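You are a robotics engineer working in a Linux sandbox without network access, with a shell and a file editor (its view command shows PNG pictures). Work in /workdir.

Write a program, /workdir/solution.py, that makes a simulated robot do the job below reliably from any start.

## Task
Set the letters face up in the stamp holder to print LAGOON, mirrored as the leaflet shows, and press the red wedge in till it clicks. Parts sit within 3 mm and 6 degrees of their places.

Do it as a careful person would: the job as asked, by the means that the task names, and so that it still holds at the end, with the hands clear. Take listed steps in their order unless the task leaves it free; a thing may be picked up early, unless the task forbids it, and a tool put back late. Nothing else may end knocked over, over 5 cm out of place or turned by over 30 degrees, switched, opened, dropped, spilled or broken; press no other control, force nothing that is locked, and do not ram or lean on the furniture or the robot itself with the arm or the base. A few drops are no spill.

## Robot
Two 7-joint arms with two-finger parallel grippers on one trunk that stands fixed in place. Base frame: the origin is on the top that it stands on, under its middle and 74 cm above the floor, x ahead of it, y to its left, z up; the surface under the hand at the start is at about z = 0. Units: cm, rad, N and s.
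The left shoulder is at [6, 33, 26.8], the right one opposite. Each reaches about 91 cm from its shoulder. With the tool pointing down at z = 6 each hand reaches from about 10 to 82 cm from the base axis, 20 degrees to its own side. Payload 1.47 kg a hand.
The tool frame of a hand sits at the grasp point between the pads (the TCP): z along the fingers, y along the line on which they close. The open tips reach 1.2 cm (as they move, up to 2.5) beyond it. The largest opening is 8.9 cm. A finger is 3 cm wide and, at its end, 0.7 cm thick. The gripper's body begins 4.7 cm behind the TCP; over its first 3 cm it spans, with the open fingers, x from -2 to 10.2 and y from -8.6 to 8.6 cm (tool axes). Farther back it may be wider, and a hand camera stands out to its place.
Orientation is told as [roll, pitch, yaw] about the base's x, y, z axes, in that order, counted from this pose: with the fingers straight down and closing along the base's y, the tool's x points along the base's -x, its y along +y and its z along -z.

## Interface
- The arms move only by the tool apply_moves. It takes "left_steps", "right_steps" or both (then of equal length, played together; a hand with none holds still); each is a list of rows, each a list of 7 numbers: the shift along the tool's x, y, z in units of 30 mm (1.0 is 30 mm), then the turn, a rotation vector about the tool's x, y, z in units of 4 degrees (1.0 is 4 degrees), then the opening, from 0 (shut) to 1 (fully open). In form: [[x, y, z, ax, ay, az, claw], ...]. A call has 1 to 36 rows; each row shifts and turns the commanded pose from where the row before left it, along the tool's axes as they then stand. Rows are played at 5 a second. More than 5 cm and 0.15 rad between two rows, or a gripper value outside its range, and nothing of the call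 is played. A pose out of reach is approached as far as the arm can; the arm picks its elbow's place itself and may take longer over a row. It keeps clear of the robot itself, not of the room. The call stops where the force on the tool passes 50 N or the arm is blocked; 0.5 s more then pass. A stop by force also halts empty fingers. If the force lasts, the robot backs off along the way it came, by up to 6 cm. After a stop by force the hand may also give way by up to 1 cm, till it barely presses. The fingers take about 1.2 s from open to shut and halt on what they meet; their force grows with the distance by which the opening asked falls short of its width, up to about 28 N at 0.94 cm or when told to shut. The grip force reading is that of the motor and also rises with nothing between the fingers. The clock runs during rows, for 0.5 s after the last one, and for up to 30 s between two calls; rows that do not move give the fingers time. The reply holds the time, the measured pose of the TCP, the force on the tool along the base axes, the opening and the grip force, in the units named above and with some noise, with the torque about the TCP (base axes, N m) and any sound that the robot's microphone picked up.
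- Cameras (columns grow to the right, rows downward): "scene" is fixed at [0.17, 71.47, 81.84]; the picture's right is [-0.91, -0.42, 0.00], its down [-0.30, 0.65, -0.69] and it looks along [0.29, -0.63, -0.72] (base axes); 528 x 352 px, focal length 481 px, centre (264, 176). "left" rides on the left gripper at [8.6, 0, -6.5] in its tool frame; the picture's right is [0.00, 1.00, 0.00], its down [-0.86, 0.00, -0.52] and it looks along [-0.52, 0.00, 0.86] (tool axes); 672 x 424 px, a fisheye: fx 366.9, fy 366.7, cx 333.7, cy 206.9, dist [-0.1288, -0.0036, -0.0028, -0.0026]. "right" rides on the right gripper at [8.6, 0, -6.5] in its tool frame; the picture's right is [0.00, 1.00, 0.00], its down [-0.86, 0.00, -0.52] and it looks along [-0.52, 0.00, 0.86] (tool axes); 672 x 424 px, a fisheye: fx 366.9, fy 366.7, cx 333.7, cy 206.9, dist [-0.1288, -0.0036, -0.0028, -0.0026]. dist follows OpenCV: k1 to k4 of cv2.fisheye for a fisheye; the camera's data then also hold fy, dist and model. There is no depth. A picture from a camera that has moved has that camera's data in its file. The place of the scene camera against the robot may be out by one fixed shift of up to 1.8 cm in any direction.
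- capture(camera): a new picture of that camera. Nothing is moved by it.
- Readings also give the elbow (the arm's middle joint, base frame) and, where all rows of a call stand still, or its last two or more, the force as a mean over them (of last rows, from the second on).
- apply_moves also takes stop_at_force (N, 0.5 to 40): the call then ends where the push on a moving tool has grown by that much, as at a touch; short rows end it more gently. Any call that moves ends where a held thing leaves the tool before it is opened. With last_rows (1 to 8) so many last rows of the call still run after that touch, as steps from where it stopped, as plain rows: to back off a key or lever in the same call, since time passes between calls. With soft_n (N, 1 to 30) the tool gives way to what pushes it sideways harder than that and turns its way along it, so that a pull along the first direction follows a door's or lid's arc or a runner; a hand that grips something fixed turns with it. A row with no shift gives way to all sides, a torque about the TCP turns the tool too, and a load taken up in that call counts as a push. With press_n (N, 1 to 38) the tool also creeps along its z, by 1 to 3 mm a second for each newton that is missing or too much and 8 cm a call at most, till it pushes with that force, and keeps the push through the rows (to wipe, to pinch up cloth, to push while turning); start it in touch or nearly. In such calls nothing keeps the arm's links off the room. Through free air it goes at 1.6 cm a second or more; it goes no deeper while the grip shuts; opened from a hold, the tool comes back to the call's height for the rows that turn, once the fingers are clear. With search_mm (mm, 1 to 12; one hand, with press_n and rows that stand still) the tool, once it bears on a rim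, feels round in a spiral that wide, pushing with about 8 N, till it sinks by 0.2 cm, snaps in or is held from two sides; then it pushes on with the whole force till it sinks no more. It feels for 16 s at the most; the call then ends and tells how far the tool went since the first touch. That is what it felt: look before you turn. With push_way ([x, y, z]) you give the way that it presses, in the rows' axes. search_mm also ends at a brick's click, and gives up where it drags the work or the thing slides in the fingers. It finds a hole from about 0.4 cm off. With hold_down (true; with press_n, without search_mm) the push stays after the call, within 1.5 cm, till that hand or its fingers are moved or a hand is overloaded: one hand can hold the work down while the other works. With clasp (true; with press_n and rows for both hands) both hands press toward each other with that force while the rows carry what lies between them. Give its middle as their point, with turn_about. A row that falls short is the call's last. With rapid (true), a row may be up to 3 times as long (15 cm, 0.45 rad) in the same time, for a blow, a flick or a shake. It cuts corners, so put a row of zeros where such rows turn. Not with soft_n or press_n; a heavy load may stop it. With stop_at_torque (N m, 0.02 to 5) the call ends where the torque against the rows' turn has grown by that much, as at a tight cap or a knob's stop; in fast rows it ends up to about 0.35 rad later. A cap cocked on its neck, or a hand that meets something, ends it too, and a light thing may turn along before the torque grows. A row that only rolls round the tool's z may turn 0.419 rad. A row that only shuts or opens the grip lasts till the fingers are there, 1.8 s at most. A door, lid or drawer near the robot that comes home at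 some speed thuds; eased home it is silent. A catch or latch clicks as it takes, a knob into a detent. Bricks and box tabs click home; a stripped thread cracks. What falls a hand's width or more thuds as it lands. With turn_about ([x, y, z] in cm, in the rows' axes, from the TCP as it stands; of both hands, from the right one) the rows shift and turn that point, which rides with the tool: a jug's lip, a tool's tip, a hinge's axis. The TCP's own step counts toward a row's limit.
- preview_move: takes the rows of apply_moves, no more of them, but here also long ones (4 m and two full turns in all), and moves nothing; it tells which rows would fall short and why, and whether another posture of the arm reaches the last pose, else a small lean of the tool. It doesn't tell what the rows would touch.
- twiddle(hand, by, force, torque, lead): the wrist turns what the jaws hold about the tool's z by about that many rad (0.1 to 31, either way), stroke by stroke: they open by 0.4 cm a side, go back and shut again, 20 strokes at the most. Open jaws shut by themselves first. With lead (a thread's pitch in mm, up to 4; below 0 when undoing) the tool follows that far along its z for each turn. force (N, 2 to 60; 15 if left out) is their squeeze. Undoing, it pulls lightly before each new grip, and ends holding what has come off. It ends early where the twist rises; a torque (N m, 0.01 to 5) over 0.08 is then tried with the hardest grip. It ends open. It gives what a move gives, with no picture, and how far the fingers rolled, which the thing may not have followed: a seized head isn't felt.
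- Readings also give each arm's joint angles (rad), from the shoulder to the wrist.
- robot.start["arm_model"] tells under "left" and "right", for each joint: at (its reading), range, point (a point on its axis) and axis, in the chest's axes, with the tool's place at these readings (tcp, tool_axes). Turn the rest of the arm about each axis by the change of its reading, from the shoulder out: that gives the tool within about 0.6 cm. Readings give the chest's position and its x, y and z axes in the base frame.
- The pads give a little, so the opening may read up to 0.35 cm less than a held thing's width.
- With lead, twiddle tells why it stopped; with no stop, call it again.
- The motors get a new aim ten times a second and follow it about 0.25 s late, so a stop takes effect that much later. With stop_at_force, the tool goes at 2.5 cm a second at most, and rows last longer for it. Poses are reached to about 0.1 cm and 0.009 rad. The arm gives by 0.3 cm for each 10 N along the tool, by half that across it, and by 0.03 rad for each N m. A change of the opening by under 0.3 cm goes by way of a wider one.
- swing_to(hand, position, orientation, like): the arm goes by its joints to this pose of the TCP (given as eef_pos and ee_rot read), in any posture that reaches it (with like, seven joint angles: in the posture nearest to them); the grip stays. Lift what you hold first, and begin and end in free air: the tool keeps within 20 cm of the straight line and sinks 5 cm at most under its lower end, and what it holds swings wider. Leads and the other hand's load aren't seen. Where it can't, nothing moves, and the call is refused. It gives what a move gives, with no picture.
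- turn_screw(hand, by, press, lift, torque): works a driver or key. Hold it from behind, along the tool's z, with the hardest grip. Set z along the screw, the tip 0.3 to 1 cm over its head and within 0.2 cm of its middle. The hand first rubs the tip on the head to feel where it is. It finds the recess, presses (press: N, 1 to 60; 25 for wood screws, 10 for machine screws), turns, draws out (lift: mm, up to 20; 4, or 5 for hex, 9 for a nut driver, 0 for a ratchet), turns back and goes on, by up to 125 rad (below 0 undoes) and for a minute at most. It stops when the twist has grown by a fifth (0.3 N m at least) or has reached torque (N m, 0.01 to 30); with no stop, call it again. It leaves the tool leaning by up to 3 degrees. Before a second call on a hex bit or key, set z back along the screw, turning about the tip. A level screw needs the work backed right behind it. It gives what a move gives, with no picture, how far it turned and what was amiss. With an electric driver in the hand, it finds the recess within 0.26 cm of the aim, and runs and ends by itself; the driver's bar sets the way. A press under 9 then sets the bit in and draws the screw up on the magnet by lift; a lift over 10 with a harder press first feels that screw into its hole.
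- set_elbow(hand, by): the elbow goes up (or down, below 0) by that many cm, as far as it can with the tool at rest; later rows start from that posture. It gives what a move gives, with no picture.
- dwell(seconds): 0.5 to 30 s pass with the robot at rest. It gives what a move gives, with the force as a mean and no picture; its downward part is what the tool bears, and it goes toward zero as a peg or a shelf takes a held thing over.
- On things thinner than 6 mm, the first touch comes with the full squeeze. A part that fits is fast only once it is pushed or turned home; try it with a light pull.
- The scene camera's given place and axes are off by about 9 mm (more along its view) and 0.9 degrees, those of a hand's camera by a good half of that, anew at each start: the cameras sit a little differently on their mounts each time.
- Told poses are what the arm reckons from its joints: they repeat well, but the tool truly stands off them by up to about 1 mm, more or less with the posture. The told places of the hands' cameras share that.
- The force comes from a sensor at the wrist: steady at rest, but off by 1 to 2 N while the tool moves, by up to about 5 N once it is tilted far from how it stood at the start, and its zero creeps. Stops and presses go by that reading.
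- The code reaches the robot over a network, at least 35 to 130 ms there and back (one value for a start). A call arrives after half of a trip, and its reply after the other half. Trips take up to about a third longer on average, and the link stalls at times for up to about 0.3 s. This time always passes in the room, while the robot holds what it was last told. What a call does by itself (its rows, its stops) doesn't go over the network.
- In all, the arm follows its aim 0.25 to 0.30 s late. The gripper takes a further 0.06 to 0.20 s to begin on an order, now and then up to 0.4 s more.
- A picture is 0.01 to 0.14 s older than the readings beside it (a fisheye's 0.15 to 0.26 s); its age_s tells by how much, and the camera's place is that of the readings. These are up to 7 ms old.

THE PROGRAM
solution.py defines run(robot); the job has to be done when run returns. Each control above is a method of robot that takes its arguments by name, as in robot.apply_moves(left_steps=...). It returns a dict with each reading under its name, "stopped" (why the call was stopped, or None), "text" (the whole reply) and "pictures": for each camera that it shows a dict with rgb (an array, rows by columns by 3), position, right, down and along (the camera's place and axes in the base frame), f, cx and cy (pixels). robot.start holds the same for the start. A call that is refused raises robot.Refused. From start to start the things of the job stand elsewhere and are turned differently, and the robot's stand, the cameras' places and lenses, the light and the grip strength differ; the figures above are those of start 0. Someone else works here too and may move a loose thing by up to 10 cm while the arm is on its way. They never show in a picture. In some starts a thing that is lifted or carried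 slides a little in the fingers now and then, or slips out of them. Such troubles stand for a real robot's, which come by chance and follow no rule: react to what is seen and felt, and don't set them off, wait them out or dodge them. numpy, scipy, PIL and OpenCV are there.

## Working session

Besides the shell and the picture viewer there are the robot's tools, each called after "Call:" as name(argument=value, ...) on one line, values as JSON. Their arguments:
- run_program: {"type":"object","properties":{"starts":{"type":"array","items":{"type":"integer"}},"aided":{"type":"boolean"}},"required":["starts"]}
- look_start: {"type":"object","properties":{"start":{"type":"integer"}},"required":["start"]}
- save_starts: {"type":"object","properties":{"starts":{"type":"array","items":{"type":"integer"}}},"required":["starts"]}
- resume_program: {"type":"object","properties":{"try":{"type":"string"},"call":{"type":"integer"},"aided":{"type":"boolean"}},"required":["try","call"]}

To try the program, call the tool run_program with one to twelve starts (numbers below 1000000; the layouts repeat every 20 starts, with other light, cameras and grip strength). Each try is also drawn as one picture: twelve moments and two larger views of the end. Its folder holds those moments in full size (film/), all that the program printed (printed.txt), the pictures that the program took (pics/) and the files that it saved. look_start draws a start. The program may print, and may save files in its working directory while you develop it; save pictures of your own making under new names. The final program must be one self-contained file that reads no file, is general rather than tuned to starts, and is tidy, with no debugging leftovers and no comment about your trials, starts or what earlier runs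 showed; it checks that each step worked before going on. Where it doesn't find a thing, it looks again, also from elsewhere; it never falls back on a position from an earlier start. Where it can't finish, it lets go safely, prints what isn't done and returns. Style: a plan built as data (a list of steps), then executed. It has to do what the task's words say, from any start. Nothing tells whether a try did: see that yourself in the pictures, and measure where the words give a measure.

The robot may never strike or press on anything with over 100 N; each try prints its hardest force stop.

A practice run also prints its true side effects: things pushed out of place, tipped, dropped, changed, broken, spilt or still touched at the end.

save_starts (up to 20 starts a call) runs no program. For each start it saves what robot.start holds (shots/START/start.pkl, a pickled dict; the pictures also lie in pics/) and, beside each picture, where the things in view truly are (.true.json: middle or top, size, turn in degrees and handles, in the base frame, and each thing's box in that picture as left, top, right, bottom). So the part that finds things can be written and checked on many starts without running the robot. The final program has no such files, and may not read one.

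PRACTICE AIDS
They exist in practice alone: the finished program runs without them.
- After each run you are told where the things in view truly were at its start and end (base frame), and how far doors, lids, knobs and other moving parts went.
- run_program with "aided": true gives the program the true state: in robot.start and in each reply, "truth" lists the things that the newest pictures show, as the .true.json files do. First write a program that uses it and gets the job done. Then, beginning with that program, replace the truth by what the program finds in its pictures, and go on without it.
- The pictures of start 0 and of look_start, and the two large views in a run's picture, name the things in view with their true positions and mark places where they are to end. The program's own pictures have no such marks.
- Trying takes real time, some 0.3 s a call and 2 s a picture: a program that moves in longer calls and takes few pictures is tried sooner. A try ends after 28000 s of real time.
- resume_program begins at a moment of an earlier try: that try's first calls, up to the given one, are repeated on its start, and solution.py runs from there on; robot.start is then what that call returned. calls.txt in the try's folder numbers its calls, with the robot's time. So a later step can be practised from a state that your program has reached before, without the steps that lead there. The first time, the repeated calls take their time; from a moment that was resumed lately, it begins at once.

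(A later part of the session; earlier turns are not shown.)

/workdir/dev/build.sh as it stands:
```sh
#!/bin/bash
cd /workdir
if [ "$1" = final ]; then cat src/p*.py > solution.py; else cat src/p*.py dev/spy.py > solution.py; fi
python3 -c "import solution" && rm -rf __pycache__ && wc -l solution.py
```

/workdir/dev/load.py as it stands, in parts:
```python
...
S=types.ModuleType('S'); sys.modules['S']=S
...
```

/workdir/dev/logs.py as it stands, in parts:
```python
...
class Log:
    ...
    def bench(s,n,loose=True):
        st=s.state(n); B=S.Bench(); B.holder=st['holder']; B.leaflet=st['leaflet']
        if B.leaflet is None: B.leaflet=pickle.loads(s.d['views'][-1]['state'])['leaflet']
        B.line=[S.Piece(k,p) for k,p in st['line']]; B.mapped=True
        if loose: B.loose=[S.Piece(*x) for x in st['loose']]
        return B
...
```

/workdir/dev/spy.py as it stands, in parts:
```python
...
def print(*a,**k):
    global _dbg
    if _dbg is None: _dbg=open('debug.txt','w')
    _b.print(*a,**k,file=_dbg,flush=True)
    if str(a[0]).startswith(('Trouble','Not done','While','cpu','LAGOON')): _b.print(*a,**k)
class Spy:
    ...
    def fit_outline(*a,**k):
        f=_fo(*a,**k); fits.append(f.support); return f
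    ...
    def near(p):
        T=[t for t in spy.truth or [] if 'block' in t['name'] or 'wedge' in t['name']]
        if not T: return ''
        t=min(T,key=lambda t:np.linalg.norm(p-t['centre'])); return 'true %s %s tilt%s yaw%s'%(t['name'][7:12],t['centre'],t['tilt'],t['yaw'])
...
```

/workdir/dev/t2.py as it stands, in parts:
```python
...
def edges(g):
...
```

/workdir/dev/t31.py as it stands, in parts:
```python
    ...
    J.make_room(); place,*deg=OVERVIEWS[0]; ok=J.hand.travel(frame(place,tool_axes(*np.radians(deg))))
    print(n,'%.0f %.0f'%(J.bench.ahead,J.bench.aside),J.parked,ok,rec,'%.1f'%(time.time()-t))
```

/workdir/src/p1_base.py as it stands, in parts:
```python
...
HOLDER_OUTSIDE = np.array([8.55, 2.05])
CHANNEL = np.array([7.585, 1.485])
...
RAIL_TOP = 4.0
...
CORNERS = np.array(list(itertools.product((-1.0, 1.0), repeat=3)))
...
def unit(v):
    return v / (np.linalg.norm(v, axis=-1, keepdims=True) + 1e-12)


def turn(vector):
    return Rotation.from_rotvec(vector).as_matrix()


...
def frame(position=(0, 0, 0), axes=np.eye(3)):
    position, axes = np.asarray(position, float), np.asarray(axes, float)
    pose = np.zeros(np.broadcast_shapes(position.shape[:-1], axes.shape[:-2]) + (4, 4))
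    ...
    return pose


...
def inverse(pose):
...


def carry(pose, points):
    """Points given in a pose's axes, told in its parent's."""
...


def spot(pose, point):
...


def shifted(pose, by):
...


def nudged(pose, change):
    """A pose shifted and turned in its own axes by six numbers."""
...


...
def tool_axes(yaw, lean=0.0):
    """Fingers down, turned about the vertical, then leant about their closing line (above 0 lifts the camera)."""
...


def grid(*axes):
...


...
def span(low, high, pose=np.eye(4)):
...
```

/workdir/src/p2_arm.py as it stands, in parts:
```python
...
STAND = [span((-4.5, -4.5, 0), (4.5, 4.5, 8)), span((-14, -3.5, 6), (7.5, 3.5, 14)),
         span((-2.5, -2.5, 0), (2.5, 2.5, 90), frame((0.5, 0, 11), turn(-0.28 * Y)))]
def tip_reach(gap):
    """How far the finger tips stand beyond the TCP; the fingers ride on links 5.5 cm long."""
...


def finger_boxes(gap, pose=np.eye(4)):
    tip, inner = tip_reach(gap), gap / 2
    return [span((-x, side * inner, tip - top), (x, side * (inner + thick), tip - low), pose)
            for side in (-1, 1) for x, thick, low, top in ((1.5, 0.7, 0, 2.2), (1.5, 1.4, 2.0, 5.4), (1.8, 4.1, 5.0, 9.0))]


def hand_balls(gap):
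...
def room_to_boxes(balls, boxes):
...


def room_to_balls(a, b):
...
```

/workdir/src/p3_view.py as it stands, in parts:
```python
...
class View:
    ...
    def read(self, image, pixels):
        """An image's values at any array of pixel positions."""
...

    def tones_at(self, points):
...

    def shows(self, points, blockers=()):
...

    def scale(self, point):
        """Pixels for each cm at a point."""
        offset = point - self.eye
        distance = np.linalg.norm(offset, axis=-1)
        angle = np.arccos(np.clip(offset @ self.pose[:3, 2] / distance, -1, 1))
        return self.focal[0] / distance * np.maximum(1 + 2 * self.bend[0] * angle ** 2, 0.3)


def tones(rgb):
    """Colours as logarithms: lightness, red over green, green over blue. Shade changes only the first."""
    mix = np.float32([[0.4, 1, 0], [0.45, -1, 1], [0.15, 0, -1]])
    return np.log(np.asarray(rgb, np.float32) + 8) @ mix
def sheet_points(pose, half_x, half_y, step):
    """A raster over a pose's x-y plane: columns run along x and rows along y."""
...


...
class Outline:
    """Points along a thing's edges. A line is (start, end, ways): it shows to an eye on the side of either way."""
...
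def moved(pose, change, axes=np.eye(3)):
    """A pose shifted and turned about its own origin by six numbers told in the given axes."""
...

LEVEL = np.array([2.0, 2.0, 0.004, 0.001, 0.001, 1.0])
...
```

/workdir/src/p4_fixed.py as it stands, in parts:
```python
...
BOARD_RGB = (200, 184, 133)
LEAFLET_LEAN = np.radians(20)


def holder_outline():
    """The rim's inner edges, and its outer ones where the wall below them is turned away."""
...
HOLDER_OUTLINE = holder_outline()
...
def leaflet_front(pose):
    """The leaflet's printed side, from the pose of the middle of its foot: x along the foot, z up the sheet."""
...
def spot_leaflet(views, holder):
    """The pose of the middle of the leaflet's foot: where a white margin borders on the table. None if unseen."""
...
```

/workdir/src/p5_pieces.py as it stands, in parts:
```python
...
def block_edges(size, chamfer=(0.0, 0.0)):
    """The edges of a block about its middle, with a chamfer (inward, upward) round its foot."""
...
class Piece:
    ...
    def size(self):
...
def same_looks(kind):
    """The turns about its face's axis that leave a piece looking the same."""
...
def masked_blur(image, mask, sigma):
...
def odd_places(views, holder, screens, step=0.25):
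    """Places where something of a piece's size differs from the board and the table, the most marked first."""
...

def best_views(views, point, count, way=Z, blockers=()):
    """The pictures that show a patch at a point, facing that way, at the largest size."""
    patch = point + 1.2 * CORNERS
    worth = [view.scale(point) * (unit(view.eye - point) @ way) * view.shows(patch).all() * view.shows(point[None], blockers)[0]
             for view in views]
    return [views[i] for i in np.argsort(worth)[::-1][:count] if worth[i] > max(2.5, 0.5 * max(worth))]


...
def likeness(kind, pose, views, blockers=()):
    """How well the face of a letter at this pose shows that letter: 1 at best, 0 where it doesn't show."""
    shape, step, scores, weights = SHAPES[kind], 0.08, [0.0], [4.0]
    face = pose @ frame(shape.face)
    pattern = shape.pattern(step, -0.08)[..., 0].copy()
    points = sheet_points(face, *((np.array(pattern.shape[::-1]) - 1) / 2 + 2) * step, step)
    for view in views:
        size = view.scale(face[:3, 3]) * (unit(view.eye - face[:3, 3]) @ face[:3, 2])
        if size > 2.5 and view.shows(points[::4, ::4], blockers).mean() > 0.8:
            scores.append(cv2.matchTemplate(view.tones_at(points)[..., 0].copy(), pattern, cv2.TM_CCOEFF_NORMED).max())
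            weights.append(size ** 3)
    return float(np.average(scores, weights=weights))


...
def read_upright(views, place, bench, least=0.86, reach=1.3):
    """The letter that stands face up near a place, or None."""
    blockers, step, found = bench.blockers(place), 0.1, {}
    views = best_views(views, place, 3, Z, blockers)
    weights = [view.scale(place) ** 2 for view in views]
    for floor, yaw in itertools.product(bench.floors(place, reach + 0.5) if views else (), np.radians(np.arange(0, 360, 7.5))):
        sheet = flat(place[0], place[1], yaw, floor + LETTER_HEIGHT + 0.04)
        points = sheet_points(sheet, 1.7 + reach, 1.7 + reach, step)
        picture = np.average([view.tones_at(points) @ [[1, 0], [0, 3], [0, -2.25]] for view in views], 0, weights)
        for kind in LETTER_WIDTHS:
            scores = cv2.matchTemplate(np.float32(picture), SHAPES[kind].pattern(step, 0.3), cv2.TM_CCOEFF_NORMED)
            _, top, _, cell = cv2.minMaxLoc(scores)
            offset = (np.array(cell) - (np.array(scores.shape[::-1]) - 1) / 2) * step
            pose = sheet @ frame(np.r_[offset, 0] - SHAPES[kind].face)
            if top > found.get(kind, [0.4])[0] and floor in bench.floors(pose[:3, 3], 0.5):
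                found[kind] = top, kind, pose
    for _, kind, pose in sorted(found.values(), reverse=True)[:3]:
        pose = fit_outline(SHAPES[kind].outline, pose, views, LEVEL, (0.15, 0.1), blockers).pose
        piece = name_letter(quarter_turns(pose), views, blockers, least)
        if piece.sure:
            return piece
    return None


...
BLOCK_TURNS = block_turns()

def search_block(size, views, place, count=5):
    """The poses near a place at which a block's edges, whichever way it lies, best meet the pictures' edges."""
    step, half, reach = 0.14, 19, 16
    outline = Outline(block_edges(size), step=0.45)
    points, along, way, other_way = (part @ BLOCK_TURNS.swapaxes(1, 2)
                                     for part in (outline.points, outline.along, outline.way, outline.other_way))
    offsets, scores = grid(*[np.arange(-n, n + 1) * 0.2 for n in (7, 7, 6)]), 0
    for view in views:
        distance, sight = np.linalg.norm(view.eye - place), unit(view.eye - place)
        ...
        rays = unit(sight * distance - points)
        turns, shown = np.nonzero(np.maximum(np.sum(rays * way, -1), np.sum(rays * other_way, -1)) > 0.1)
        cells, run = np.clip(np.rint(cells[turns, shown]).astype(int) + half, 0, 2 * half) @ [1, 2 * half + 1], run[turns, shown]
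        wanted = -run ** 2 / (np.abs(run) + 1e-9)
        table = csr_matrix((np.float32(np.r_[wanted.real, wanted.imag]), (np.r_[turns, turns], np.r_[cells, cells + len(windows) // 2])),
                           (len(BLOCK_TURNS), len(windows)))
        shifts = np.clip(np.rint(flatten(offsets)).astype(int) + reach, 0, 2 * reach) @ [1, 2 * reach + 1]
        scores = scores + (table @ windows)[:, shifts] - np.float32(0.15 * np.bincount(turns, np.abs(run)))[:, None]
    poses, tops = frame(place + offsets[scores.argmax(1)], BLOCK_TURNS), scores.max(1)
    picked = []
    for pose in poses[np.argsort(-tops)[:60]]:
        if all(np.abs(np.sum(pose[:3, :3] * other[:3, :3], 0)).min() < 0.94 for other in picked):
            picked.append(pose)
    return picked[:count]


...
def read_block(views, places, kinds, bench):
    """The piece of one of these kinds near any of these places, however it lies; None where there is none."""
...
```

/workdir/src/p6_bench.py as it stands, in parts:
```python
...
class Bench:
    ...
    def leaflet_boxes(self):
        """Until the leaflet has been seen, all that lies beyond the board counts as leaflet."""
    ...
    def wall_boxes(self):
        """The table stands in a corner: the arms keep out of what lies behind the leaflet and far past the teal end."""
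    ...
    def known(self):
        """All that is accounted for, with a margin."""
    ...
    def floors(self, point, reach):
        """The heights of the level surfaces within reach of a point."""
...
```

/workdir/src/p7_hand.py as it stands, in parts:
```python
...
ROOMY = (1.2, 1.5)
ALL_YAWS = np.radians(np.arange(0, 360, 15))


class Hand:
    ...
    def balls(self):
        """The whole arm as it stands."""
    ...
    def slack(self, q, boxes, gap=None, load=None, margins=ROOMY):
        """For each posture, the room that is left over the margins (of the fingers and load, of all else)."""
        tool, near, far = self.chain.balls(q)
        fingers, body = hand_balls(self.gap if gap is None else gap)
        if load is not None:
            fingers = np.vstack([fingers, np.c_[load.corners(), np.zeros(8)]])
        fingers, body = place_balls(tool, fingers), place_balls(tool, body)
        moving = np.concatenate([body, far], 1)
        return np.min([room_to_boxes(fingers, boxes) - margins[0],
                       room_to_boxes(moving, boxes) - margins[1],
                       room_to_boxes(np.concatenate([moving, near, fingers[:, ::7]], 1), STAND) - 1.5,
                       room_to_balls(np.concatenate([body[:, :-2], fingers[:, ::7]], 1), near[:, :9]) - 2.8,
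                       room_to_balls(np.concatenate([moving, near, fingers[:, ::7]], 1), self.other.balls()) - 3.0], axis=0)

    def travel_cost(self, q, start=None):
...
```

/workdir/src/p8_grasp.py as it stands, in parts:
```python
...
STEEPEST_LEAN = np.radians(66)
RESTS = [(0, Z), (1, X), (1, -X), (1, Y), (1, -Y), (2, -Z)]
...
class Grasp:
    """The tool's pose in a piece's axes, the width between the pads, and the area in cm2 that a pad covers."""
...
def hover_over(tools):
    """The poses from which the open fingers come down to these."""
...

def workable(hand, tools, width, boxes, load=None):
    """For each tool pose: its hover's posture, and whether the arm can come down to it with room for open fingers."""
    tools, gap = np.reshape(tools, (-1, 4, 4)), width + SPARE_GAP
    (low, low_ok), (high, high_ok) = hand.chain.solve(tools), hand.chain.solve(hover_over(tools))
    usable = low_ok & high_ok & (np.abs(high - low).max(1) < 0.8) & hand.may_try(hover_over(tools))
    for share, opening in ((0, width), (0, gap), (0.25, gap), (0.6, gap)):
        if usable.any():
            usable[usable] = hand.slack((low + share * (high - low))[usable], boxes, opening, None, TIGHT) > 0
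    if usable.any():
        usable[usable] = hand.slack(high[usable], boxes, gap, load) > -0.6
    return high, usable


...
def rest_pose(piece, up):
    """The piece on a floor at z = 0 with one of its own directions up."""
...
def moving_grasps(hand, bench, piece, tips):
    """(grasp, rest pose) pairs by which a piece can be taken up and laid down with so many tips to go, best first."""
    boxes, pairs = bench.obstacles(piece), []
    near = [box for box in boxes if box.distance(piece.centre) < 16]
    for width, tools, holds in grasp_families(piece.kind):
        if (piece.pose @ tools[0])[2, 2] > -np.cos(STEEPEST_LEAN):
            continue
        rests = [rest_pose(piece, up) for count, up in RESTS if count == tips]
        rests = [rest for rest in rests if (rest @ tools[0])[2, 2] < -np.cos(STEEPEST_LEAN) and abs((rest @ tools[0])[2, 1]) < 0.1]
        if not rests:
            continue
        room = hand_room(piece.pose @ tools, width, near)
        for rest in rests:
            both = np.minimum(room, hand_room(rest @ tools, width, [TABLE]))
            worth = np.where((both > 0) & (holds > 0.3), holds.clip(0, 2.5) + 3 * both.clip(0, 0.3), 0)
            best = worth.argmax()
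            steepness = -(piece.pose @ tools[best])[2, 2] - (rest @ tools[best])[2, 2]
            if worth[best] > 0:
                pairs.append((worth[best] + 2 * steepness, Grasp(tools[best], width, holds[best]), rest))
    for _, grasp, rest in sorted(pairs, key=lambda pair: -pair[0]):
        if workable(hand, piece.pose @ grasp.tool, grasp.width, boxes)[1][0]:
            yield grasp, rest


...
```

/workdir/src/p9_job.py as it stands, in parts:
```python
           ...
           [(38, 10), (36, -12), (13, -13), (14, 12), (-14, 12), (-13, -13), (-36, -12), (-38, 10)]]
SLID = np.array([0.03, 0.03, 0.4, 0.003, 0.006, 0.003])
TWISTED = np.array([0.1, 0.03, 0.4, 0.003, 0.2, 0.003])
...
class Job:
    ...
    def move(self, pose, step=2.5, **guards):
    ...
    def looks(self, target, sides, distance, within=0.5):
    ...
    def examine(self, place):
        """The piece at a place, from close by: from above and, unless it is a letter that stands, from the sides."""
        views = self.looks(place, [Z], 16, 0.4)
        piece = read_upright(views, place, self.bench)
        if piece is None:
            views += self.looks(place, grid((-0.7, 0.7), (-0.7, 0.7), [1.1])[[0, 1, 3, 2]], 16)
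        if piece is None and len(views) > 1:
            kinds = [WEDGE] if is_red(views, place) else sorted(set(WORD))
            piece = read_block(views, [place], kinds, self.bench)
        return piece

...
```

```bash
cd /workdir/dev && sed -i "s/'%.0f %.0f'%(J.bench.ahead,J.bench.aside),//" t31.py && python3 t31.py
```

```text
0 True True [('l', 47, 13), ('r', 43, -44)] 0.1
1 True True [('l', 45, 7), ('l', 51, 7), ('r', 43, -53)] 0.1
2 True True [('l', 47, -2), ('l', 50, 16), ('r', 48, -47)] 0.1
3 True True [('l', 48, 6), ('l', 51, 16), ('r', 43, -59)] 0.1
4 True True [('l', 44, 22), ('r', 43, -45)] 0.1
5 True True [('l', 49, 4), ('l', 52, 18), ('r', 46, -55)] 0.2
6 True True [('l', 49, 1), ('l', 52, 18), ('r', 52, -75)] 0.3
7 True True [('l', 48, 8), ('l', 50, 16), ('r', 44, -48)] 0.2
8 True True [('l', 47, 3), ('l', 51, 16), ('r', 43, -59)] 0.1
9 True True [('l', 46, 23), ('r', 43, -47)] 0.1
10 True True [('l', 47, 1), ('l', 52, 16), ('r', 43, -61)] 0.1
11 True True [('l', 47, 1), ('l', 50, 16), ('r', 51, -79)] 0.1
12 True True [('l', 47, 0), ('l', 51, 16), ('r', 51, -46)] 0.1
13 True True [('l', 47, 5), ('l', 52, 16), ('r', 46, -56)] 0.2
14 True True [('l', 48, 6), ('l', 50, 16), ('r', 43, -56)] 0.2
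15 True True [('l', 52, 7), ('r', 45, -57)] 0.1
16 True True [('l', 31, 19), ('r', 43, -44)] 0.0
17 True True [('l', 47, 2), ('l', 50, 16), ('r', 51, -51)] 0.1
18 True True [('l', 46, 11), ('l', 52, 11), ('r', 43, -46)] 0.1
19 True True [('l', 47, 0), ('l', 52, 16), ('r', 51, -55)] 0.1
```

```bash
cd /workdir && grep -n '.\{121,\}' src/*.py
```

```text
src/p2_arm.py:17:            for side in (-1, 1) for x, thick, low, top in ((1.5, 0.7, 0, 2.2), (1.5, 1.4, 2.0, 5.4), (1.8, 4.1, 5.0, 9.0))]
src/p4_fixed.py:94:    for along, ahead, degrees in (((12, 5), (6, 31), (10, 15)), ((14, 71), (0.3, 3), (1, 3)), ((0.6, 7), (0.5, 7), (1.5, 7))):
src/p4_fixed.py:107:        best = nudged(best, np.average(changes, 0, np.exp((scores - likeness) / 0.01)) if along[0] < 1 else changes[scores.argmax()])
src/p5_pieces.py:17:            edges.append((knee * [x, y, 1], foot * [x, y, 1], [x * upward * X - inward * Z, y * upward * Y - inward * Z]))
src/p5_pieces.py:41:        ink = np.min([np.linalg.norm(points - a - np.clip((points - a) @ (b - a) / ((b - a) @ (b - a)), 0, 1)[..., None] * (b - a),
src/p5_pieces.py:115:        seen = view.shows(sheet, screens) & np.where(on_board, outside < -0.25, board.distance(below) > 0.3) & (np.abs(outside) > 0.25)
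src/p5_pieces.py:119:            grounds = [masked_blur(tone, seen & warm & side & (odd < 0.7), 2.5 / step) for side in (on_board, ~on_board)]
src/p5_pieces.py:123:        lifted = np.where(on_board[..., None], view.eye + (sheet - view.eye) * (height - level) / (height - level - 1.4), sheet)
src/p5_pieces.py:125:        trust = view.read(np.float32(seen), cells) * np.maximum(view.scale(sheet) * unit(view.eye - sheet)[..., 2] - 4, 0) ** 2
src/p5_pieces.py:137:    worth = [view.scale(point) * (unit(view.eye - point) @ way) * view.shows(patch).all() * view.shows(point[None], blockers)[0]
src/p5_pieces.py:172:    for floor, yaw in itertools.product(bench.floors(place, reach + 0.5) if views else (), np.radians(np.arange(0, 360, 7.5))):
src/p5_pieces.py:194:           for e in np.radians(np.linspace(-90, 90, 15)) for a in np.radians(np.linspace(0, 90, 1 + round(7 * np.cos(e))))]
src/p5_pieces.py:218:        grain = np.stack([cv2.GaussianBlur(np.float32(part), (0, 0), 1.3)[::2, ::2] for part in (grain.real, grain.imag)])
src/p5_pieces.py:228:        cells, run = np.clip(np.rint(cells[turns, shown]).astype(int) + half, 0, 2 * half) @ [1, 2 * half + 1], run[turns, shown]
src/p5_pieces.py:230:        table = csr_matrix((np.float32(np.r_[wanted.real, wanted.imag]), (np.r_[turns, turns], np.r_[cells, cells + len(windows) // 2])),
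src/p5_pieces.py:246:    spots += [(half * (out + Z + run * np.cross(out, Z)) - 0.06 * Z, out) for out in (X, -X, Y, -Y) for run in (-0.5, 0, 0.5)]
src/p5_pieces.py:250:        facing = np.maximum(np.sum(unit(view.eye - points) * ways, 1) - 0.15, 0) * view.shows(points, blockers) * (points[:, 2] > 0.4)
src/p5_pieces.py:263:        level = fit_outline(outline, moved(fit.pose, np.r_[rise * Z, np.cross(up, Z)]), views, LEVEL, (0.15, 0.1), blockers)
src/p6_bench.py:31:        return [span((-half, -0.2, -1), (half, 19, 28.5), leaflet_front(foot)), span((-half, 0, 0), (half, 20, 3), foot)]
src/p6_bench.py:35:        walls = [span(side * np.r_[CHANNEL * along - HOLDER_OUTSIDE * (1 - along), 0], np.r_[side * HOLDER_OUTSIDE, RAIL_TOP], self.holder)
src/p6_bench.py:51:                *self.leaflet_boxes(), *self.wall_boxes(), *(piece.box for piece in self.line + self.loose if piece is not but),
src/p7_hand.py:62:                       room_to_balls(np.concatenate([moving, near, fingers[:, ::7]], 1), self.other.balls()) - 3.0], axis=0)
src/p7_hand.py:73:                for bearing in self.chain.sense * np.array([0.2, 0.8]) for yaw in (np.pi, 2.0, -2.0) for height in (20, 36)]
src/p7_hand.py:168:        for (across, down), farther in itertools.product(((0, -0.05), (0, -0.3), (0.3, -0.15), (-0.3, -0.15)), (0, 3, 7)):
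src/p8_grasp.py:42:    return [Grasp(frame((width / 2 - 1.55, 0, 1.15 - height / 2 + tip_reach(depth)), tool_axes(yaw)), depth) for yaw in (0, np.pi)]
src/p8_grasp.py:53:    return options[np.where(usable, hand.travel_cost(q) - hand.slack(q, bench.leaflet_boxes()).clip(0, 3), np.inf).argmin()]
src/p8_grasp.py:92:        rests = [rest for rest in rests if (rest @ tools[0])[2, 2] < -np.cos(STEEPEST_LEAN) and abs((rest @ tools[0])[2, 1]) < 0.1]
src/p9_job.py:154:        views = self.looks(spot(bench.holder, RAIL_TOP * Z), [Z, *grid((-0.6, 0.6), (-0.6, 0.6), [1.1])[[0, 1, 3, 2]]], 19)
src/p9_job.py:169:            piece.pose = max((seen.pose @ flip for flip in same_looks(piece.kind)), key=lambda pose: pose[:3, 0] @ before[:3, 0])
src/p9_job.py:185:        if not (self.move(shifted(tool, 0.6 * (hover_over(tool) - tool)[:3, 3])) and self.move(tool, 0.5, stop_at_force=6)):
src/p9_job.py:265:        fit = fit_outline(HOLDER_OUTLINE, self.bench.holder, [view], LEVEL * [0.1, 0.1, 1, 1, 1, 0.02], (0.3, 0.2, 0.1), blockers)
src/p9_job.py:310:            if not (seen.sure and seen.kind == kind and any(np.allclose(seen.pose @ flip, fit.pose) for flip in same_looks(kind))):
```

```bash
cd /workdir && rm -rf dev/src_before && cp -r src dev/src_before && python3 - <<'E'
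def sub(f,a,b):
    f='src/'+f+'.py'; s=open(f).read(); assert s.count(a)==1,(f,a,s.count(a)); open(f,'w').write(s.replace(a,b))
sub('p2_arm','''    tip, inner = tip_reach(gap), gap / 2
    return [span((-x, side * inner, tip - top), (x, side * (inner + thick), tip - low), pose)
            for side in (-1, 1) for x, thick, low, top in ((1.5, 0.7, 0, 2.2), (1.5, 1.4, 2.0, 5.4), (1.8, 4.1, 5.0, 9.0))]
''','''    tip, inner = tip_reach(gap), gap / 2
    sections = (1.5, 0.7, 0, 2.2), (1.5, 1.4, 2.0, 5.4), (1.8, 4.1, 5.0, 9.0)
    return [span((-x, side * inner, tip - top), (x, side * (inner + thick), tip - low), pose)
            for side in (-1, 1) for x, thick, low, top in sections]
''')
sub('p4_fixed','''    for along, ahead, degrees in (((12, 5), (6, 31), (10, 15)), ((14, 71), (0.3, 3), (1, 3)), ((0.6, 7), (0.5, 7), (1.5, 7))):
        xs, ys, yaws = (np.linspace(-reach, reach, count) for reach, count in (along, ahead, degrees))
''','''    for search in LEAFLET_SEARCHES:
        xs, ys, yaws = (np.linspace(-reach, reach, count) for reach, count in search)
''')
sub('p4_fixed','''        best = nudged(best, np.average(changes, 0, np.exp((scores - likeness) / 0.01)) if along[0] < 1 else changes[scores.argmax()])
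''','''        weights = np.exp((scores - likeness) / 0.01)
        best = nudged(best, np.average(changes, 0, weights) if search is LEAFLET_SEARCHES[-1] else changes[scores.argmax()])
''')
sub('p4_fixed','''        weights = np.exp((scores - likeness) / 0.01)
        best = nudged(best, np.average(changes, 0, weights) if search is LEAFLET_SEARCHES[-1] else changes[scores.argmax()])
''','''        mean = np.average(changes, 0, np.exp((scores - likeness) / 0.01))
        best = nudged(best, mean if search is LEAFLET_SEARCHES[-1] else changes[scores.argmax()])
''')
sub('p4_fixed','''LEAFLET_LEAN = np.radians(20)
''','''LEAFLET_LEAN = np.radians(20)
# Coarse to fine: (reach, count) along the leaflet's foot, across it and, in degrees, round the vertical.
LEAFLET_SEARCHES = [((12, 5), (6, 31), (10, 15)), ((14, 71), (0.3, 3), (1, 3)), ((0.6, 7), (0.5, 7), (1.5, 7))]
''')
sub('p5_pieces','''            edges.append((knee * [x, y, 1], foot * [x, y, 1], [x * upward * X - inward * Z, y * upward * Y - inward * Z]))
''','''            slopes = [x * upward * X - inward * Z, y * upward * Y - inward * Z]
            edges.append((knee * [x, y, 1], foot * [x, y, 1], slopes))
''')
sub('p5_pieces','''        ink = np.min([np.linalg.norm(points - a - np.clip((points - a) @ (b - a) / ((b - a) @ (b - a)), 0, 1)[..., None] * (b - a),
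                                     axis=-1) for a, b, _ in self.strokes], 0)
''','''        ink = np.min([distance_to_line(points, start, end) for start, end, _ in self.strokes], 0)
''')
sub('p1_base','''def turn(vector):''','''def distance_to_line(points, start, end):
    run = end - start
    share = np.clip((points - start) @ run / (run @ run), 0, 1)
    return np.linalg.norm(points - start - share[..., None] * run, axis=-1)


def turn(vector):''')
sub('p5_pieces','''        seen = view.shows(sheet, screens) & np.where(on_board, outside < -0.25, board.distance(below) > 0.3) & (np.abs(outside) > 0.25)
''','''        seen = view.shows(sheet, screens) & (np.abs(outside) > 0.25) & (on_board | (board.distance(below) > 0.3))
''')
sub('p5_pieces','''            grounds = [masked_blur(tone, seen & warm & side & (odd < 0.7), 2.5 / step) for side in (on_board, ~on_board)]
''','''            plain = seen & warm & (odd < 0.7)
            grounds = [masked_blur(tone, plain & side, 2.5 / step) for side in (on_board, ~on_board)]
''')
sub('p5_pieces','''        lifted = np.where(on_board[..., None], view.eye + (sheet - view.eye) * (height - level) / (height - level - 1.4), sheet)
        cells = (carry(inverse(holder), lifted)[..., :2] - local[0, 0, :2]) / step
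        trust = view.read(np.float32(seen), cells) * np.maximum(view.scale(sheet) * unit(view.eye - sheet)[..., 2] - 4, 0) ** 2
''','''        lifted = view.eye + (sheet - view.eye) * (height - level) / (height - level - 1.4)
        cells = (carry(inverse(holder), np.where(on_board[..., None], lifted, sheet))[..., :2] - local[0, 0, :2]) / step
        trust = view.read(np.float32(seen), cells) * np.maximum(view.face_scale(sheet, Z) - 4, 0) ** 2
''')
sub('p3_view','''        return self.focal[0] / distance * np.maximum(1 + 2 * self.bend[0] * angle ** 2, 0.3)
''','''        return self.focal[0] / distance * np.maximum(1 + 2 * self.bend[0] * angle ** 2, 0.3)

    def face_scale(self, point, way):
        """The same for a face that looks that way, foreshortened."""
        return self.scale(point) * (unit(self.eye - point) @ way)
''')
sub('p5_pieces','''def best_views(views, point, count, way=Z, blockers=()):
    """The pictures that show a patch at a point, facing that way, at the largest size."""
    patch = point + 1.2 * CORNERS
    worth = [view.scale(point) * (unit(view.eye - point) @ way) * view.shows(patch).all() * view.shows(point[None], blockers)[0]
             for view in views]
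''','''def best_views(views, point, count, blockers):
    """The pictures that show a level patch at a point at the largest size."""
    patch = point + 1.2 * CORNERS
    worth = [view.face_scale(point, Z) * view.shows(patch).all() * view.shows(point[None], blockers)[0]
             for view in views]
''')
sub('p5_pieces','best_views(views, place, 3, Z, blockers)','best_views(views, place, 3, blockers)')
sub('p5_pieces','''size = view.scale(face[:3, 3]) * (unit(view.eye - face[:3, 3]) @ face[:3, 2])''','''size = view.face_scale(face[:3, 3], face[:3, 2])''')
sub('p5_pieces','''    for floor, yaw in itertools.product(bench.floors(place, reach + 0.5) if views else (), np.radians(np.arange(0, 360, 7.5))):
''','''    floors = bench.floors(place, reach + 0.5) if views else []
    for floor, yaw in itertools.product(floors, np.radians(np.arange(0, 360, 7.5))):
''')
sub('p5_pieces','''           for e in np.radians(np.linspace(-90, 90, 15)) for a in np.radians(np.linspace(0, 90, 1 + round(7 * np.cos(e))))]
''','''           for e in np.radians(np.linspace(-90, 90, 15))
           for a in np.radians(np.linspace(0, 90, 1 + round(7 * np.cos(e))))]
''')
s=open('src/p5_pieces.py').read()
a=s.index('def search_block'); b=s.index('    poses, tops = frame(place + offsets')
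s=s[:a]+'''def edge_grain(view, sheet):
    """Over a raster, at half its fineness: how clearly the picture's edges run each way, as two layers."""
    tone = cv2.GaussianBlur(view.tones_at(sheet) * np.float32([1, 2.5, 1.5]), (0, 0), 0.6)
    slope = np.gradient(tone, axis=1) + 1j * np.gradient(tone, axis=0)
    slope *= cv2.erode(np.uint8(view.shows(sheet)), np.ones((3, 3), np.uint8))[..., None]
    grain = np.sum(slope ** 2, -1) / (cv2.GaussianBlur(np.sum(np.abs(slope) ** 2, -1), (0, 0), 2.0) + 0.02 ** 2)
    return np.stack([cv2.GaussianBlur(np.float32(part), (0, 0), 1.3)[::2, ::2] for part in (grain.real, grain.imag)])


def search_block(size, views, place, count=5):
    """The poses near a place at which a block's edges, whichever way it lies, best meet the pictures' edges."""
    step, half, reach = 0.14, 19, 16
    outline = Outline(block_edges(size), step=0.45)
    points, along, way, other_way = (part @ BLOCK_TURNS.swapaxes(1, 2)
                                     for part in (outline.points, outline.along, outline.way, outline.other_way))
    offsets, scores = grid(*[np.arange(-n, n + 1) * 0.2 for n in (7, 7, 6)]), 0

    def cell_number(cells, limit):
        return np.clip(np.rint(cells).astype(int) + limit, 0, 2 * limit) @ [1, 2 * limit + 1]

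    for view in views:
        distance, sight = np.linalg.norm(view.eye - place), unit(view.eye - place)
        side = unit(np.cross(view.pose[:3, 1], sight))
        axes = np.c_[side, np.cross(sight, side), sight]
        grain = edge_grain(view, sheet_points(frame(place, axes), *[(half + reach) * step] * 2, step / 2))
        windows = sliding_window_view(grain, (2 * reach + 1,) * 2, (1, 2)).reshape(2 * (2 * half + 1) ** 2, -1)

        def flatten(spots):
            local = spots @ axes
            return local[..., :2] * (distance / (distance - local[..., 2:])) / step

        rays = unit(sight * distance - points)
        turns, shown = np.nonzero(np.maximum(np.sum(rays * way, -1), np.sum(rays * other_way, -1)) > 0.1)
        cells = cell_number(flatten(points[turns, shown]), half)
        run = (flatten(points + 0.01 * along) - flatten(points))[turns, shown] @ [100 * step, 100j * step]
        wanted = -run ** 2 / (np.abs(run) + 1e-9)
        entries = np.r_[turns, turns], np.r_[cells, cells + len(windows) // 2]
        table = csr_matrix((np.float32(np.r_[wanted.real, wanted.imag]), entries), (len(BLOCK_TURNS), len(windows)))
        lengths = np.float32(np.bincount(turns, np.abs(run)))[:, None]
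        scores = scores + (table @ windows)[:, cell_number(flatten(offsets), reach)] - 0.15 * lengths
'''+s[b:]
open('src/p5_pieces.py','w').write(s)
sub('p5_pieces','''    spots += [(half * (out + Z + run * np.cross(out, Z)) - 0.06 * Z, out) for out in (X, -X, Y, -Y) for run in (-0.5, 0, 0.5)]
''','''    spots += [(half * (out + Z + run * np.cross(out, Z)) - 0.06 * Z, out)
              for out in (X, -X, Y, -Y) for run in (-0.5, 0, 0.5)]
''')
sub('p5_pieces','''        facing = np.maximum(np.sum(unit(view.eye - points) * ways, 1) - 0.15, 0) * view.shows(points, blockers) * (points[:, 2] > 0.4)
''','''        seen = view.shows(points, blockers) & (points[:, 2] > 0.4)
        facing = np.maximum(np.sum(unit(view.eye - points) * ways, 1) - 0.15, 0) * seen
''')
sub('p5_pieces','''        level = fit_outline(outline, moved(fit.pose, np.r_[rise * Z, np.cross(up, Z)]), views, LEVEL, (0.15, 0.1), blockers)
''','''        laid = moved(fit.pose, np.r_[rise * Z, np.cross(up, Z)])
        level = fit_outline(outline, laid, views, LEVEL, (0.15, 0.1), blockers)
''')
sub('p6_bench','''        return [span((-half, -0.2, -1), (half, 19, 28.5), leaflet_front(foot)), span((-half, 0, 0), (half, 20, 3), foot)]
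''','''        return [span((-half, -0.2, -1), (half, 19, 28.5), leaflet_front(foot)),
                span((-half, 0, 0), (half, 20, 3), foot)]
''')
sub('p6_bench','''        walls = [span(side * np.r_[CHANNEL * along - HOLDER_OUTSIDE * (1 - along), 0], np.r_[side * HOLDER_OUTSIDE, RAIL_TOP], self.holder)
                 for side in (-1, 1) for along in np.eye(2)]
''','''        walls = [span(side * np.r_[CHANNEL * along - HOLDER_OUTSIDE * (1 - along), 0],
                      np.r_[side * HOLDER_OUTSIDE, RAIL_TOP], self.holder) for side in (-1, 1) for along in np.eye(2)]
''')
sub('p6_bench','''                *self.leaflet_boxes(), *self.wall_boxes(), *(piece.box for piece in self.line + self.loose if piece is not but),
''','''                *self.leaflet_boxes(), *self.wall_boxes(),
                *(piece.box for piece in self.line + self.loose if piece is not but),
''')
sub('p7_hand','''        return np.min([room_to_boxes(fingers, boxes) - margins[0],
                       room_to_boxes(moving, boxes) - margins[1],
                       room_to_boxes(np.concatenate([moving, near, fingers[:, ::7]], 1), STAND) - 1.5,
                       room_to_balls(np.concatenate([body[:, :-2], fingers[:, ::7]], 1), near[:, :9]) - 2.8,
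                       room_to_balls(np.concatenate([moving, near, fingers[:, ::7]], 1), self.other.balls()) - 3.0], axis=0)
''','''        whole = np.concatenate([moving, near, fingers[:, ::7]], 1)
        return np.min([room_to_boxes(fingers, boxes) - margins[0],
                       room_to_boxes(moving, boxes) - margins[1],
                       room_to_boxes(whole, STAND) - 1.5,
                       room_to_balls(np.concatenate([body[:, :-2], fingers[:, ::7]], 1), near[:, :9]) - 2.8,
                       room_to_balls(whole, self.other.balls()) - 3.0], axis=0)
''')
sub('p7_hand','''                for bearing in self.chain.sense * np.array([0.2, 0.8]) for yaw in (np.pi, 2.0, -2.0) for height in (20, 36)]
''','''                for bearing, yaw, height in grid(self.chain.sense * np.array([0.2, 0.8]), (np.pi, 2.0, -2.0), (20, 36))]
''')
sub('p7_hand','''        for (across, down), farther in itertools.product(((0, -0.05), (0, -0.3), (0.3, -0.15), (-0.3, -0.15)), (0, 3, 7)):
''','''        for (across, down), farther in itertools.product(PICTURE_SPOTS, (0, 3, 7)):
''')
sub('p7_hand','''ALL_YAWS = np.radians(np.arange(0, 360, 15))
''','''ALL_YAWS = np.radians(np.arange(0, 360, 15))
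PICTURE_SPOTS = [(0, -0.05), (0, -0.3), (0.3, -0.15), (-0.3, -0.15)]
''')
sub('p8_grasp','''    return [Grasp(frame((width / 2 - 1.55, 0, 1.15 - height / 2 + tip_reach(depth)), tool_axes(yaw)), depth) for yaw in (0, np.pi)]
''','''    point = width / 2 - 1.55, 0, 1.15 - height / 2 + tip_reach(depth)
    return [Grasp(frame(point, tool_axes(yaw)), depth) for yaw in (0, np.pi)]
''')
sub('p8_grasp','''    return options[np.where(usable, hand.travel_cost(q) - hand.slack(q, bench.leaflet_boxes()).clip(0, 3), np.inf).argmin()]
''','''    costs = hand.travel_cost(q) - hand.slack(q, bench.leaflet_boxes()).clip(0, 3)
    return options[np.where(usable, costs, np.inf).argmin()]
''')
sub('p8_grasp','''        if (piece.pose @ tools[0])[2, 2] > -np.cos(STEEPEST_LEAN):
            continue
        rests = [rest_pose(piece, up) for count, up in RESTS if count == tips]
        rests = [rest for rest in rests if (rest @ tools[0])[2, 2] < -np.cos(STEEPEST_LEAN) and abs((rest @ tools[0])[2, 1]) < 0.1]
''','''        if not points_down(piece.pose @ tools[0]):
            continue
        rests = [rest_pose(piece, up) for count, up in RESTS if count == tips]
        rests = [rest for rest in rests if points_down(rest @ tools[0]) and abs((rest @ tools[0])[2, 1]) < 0.1]
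''')
sub('p8_grasp','''def workable(''','''def points_down(tool):
    return tool[2, 2] < -np.cos(STEEPEST_LEAN)


def workable(''')
sub('p9_job','''        views = self.looks(spot(bench.holder, RAIL_TOP * Z), [Z, *grid((-0.6, 0.6), (-0.6, 0.6), [1.1])[[0, 1, 3, 2]]], 19)
''','''        views = self.looks(spot(bench.holder, RAIL_TOP * Z), [Z, *ALL_ROUND], 19)
''')
sub('p9_job','''self.looks(place, grid((-0.7, 0.7), (-0.7, 0.7), [1.1])[[0, 1, 3, 2]], 16)''','''self.looks(place, ALL_ROUND, 16)''')
sub('p9_job','''SLID = np''','''ALL_ROUND = [(-0.7, -0.7, 1.1), (-0.7, 0.7, 1.1), (0.7, 0.7, 1.1), (0.7, -0.7, 1.1)]
SLID = np''')
sub('p9_job','''            piece.pose = max((seen.pose @ flip for flip in same_looks(piece.kind)), key=lambda pose: pose[:3, 0] @ before[:3, 0])
''','''            alike = [seen.pose @ flip for flip in same_looks(piece.kind)]
            piece.pose = max(alike, key=lambda pose: pose[:3, 0] @ before[:3, 0])
''')
sub('p9_job','''        if not (self.move(shifted(tool, 0.6 * (hover_over(tool) - tool)[:3, 3])) and self.move(tool, 0.5, stop_at_force=6)):
''','''        if not (self.move(tool + 0.6 * (hover_over(tool) - tool)) and self.move(tool, 0.5, stop_at_force=6)):
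''')
sub('p9_job','''        fit = fit_outline(HOLDER_OUTLINE, self.bench.holder, [view], LEVEL * [0.1, 0.1, 1, 1, 1, 0.02], (0.3, 0.2, 0.1), blockers)
''','''        fit = fit_outline(HOLDER_OUTLINE, self.bench.holder, [view], IN_CLEATS, (0.3, 0.2, 0.1), blockers)
''')
sub('p9_job','''SLID = np''','''# How far a fit may go from its guess: three shifts and three turns.
IN_CLEATS = np.array([0.2, 0.2, 0.004, 0.001, 0.001, 0.02])
SLID = np''')
sub('p9_job','''            if not (seen.sure and seen.kind == kind and any(np.allclose(seen.pose @ flip, fit.pose) for flip in same_looks(kind))):
''','''            right_way_round = any(np.allclose(seen.pose @ flip, fit.pose) for flip in same_looks(kind))
            if not (seen.sure and seen.kind == kind and right_way_round):
''')
E
grep -n '.\{121,\}' src/*.py; cat > dev/t32.py <<'E'
# the current source against the snapshot, on logged pictures
from logs import *
import types,glob
O=types.ModuleType('O'); sys.modules['O']=O
for f in sorted(glob.glob('/workdir/dev/src_before/p*.py')): exec(compile(open(f).read(),f,'exec'),O.__dict__)
def same(a,b): return (a is None and b is None) or (a is not None and b is not None and a.kind==b.kind and np.allclose(a.pose,b.pose,atol=1e-3))
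for f in sys.argv[1:]:
    L=Log(f); res=[]
    for name,calls,place,extra,_,n in L.reads[:22]:
        if not calls: continue
        B=L.bench(calls[-1],False); V=[L.view(c) for c in calls]
        if name=='odd_places':
            a,b=(M.odd_places(V,B.holder,B.known()) for M in (S,O)); res.append(('odd',len(a)==len(b) and all(np.allclose(x[0],y[0]) for x,y in zip(a,b)),np.allclose(S.spot_leaflet(V,B.holder),O.spot_leaflet(V,B.holder))))
        elif name=='read_upright': res.append(same(S.read_upright(V,place,B),O.read_upright(V,place,B)))
        elif len(place)==1: res.append(('blk',same(S.read_block(V,place,extra,B),O.read_block(V,place,extra,B))))
    print(res)
E
python3 dev/t32.py runs/023_start18 && python3 dev/t15.py 18 7 && dev/build.sh
```

```text
[('odd', True, True), True, True, True, True, True, True, True, True, True, True, True, ('blk', True), True, ('blk', True), True, ('blk', True), True, True, True, True, True]
18 L [21.7  7.6  1.2] tips 0 lean -0 roll -0 hold 2.0 w 1.8 -> [28.6 -9.   2.4] 0 lean -0 roll 0 t1.0
18 G [39.8 25.7  1.2] tips 0 lean 0 roll -0 hold 2.0 w 2.4 -> [34.7  7.   2.4] 0 lean -0 roll 0 t0.7
18 N [ 21.3 -14.2   1. ] tips 1 lean 0 roll 0 hold 2.6 w 2.8 -> [28.6 -3.   2.2] 1 lean -0 roll 0 t1.0
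18 N [28.6 -3.   2.2] tips 1 lean -30 roll 0 hold 0.7 w 2.8 -> [26.7  3.   2.4] 0 lean 60 roll 0 t0.3
7 G [37.1 22.   1.4] tips 1 lean -0 roll -0 hold 2.6 w 2.4 -> [26.8 11.8  2.6] 1 lean 0 roll 0 t0.8
7 G [26.8 11.8  2.6] tips 1 lean 60 roll 0 hold 2.2 w 2.4 -> [36.8  7.8  2.4] 0 lean -30 roll 0 t0.4
7 O [ 48.3 -22.9   2.4] tips 0 lean 0 roll 0 hold 2.8 w 2.6 -> [ 46.8 -16.2   2.4] 0 lean -0 roll 0 t1.0
7 wedge [ 52.3 -16.9   0.7] tips 1 lean 45 roll 0 hold 0.5 w 2.8 -> [ 44.8 -16.2   1.9] 1 lean 45 roll 0 t3.2
7 wedge [ 44.8 -16.2   1.9] tips 1 lean -30 roll 0 hold 0.5 w 2.8 -> [ 46.8 -14.2   2.3] 0 lean 60 roll 0 t0.3
1883 solution.py
```

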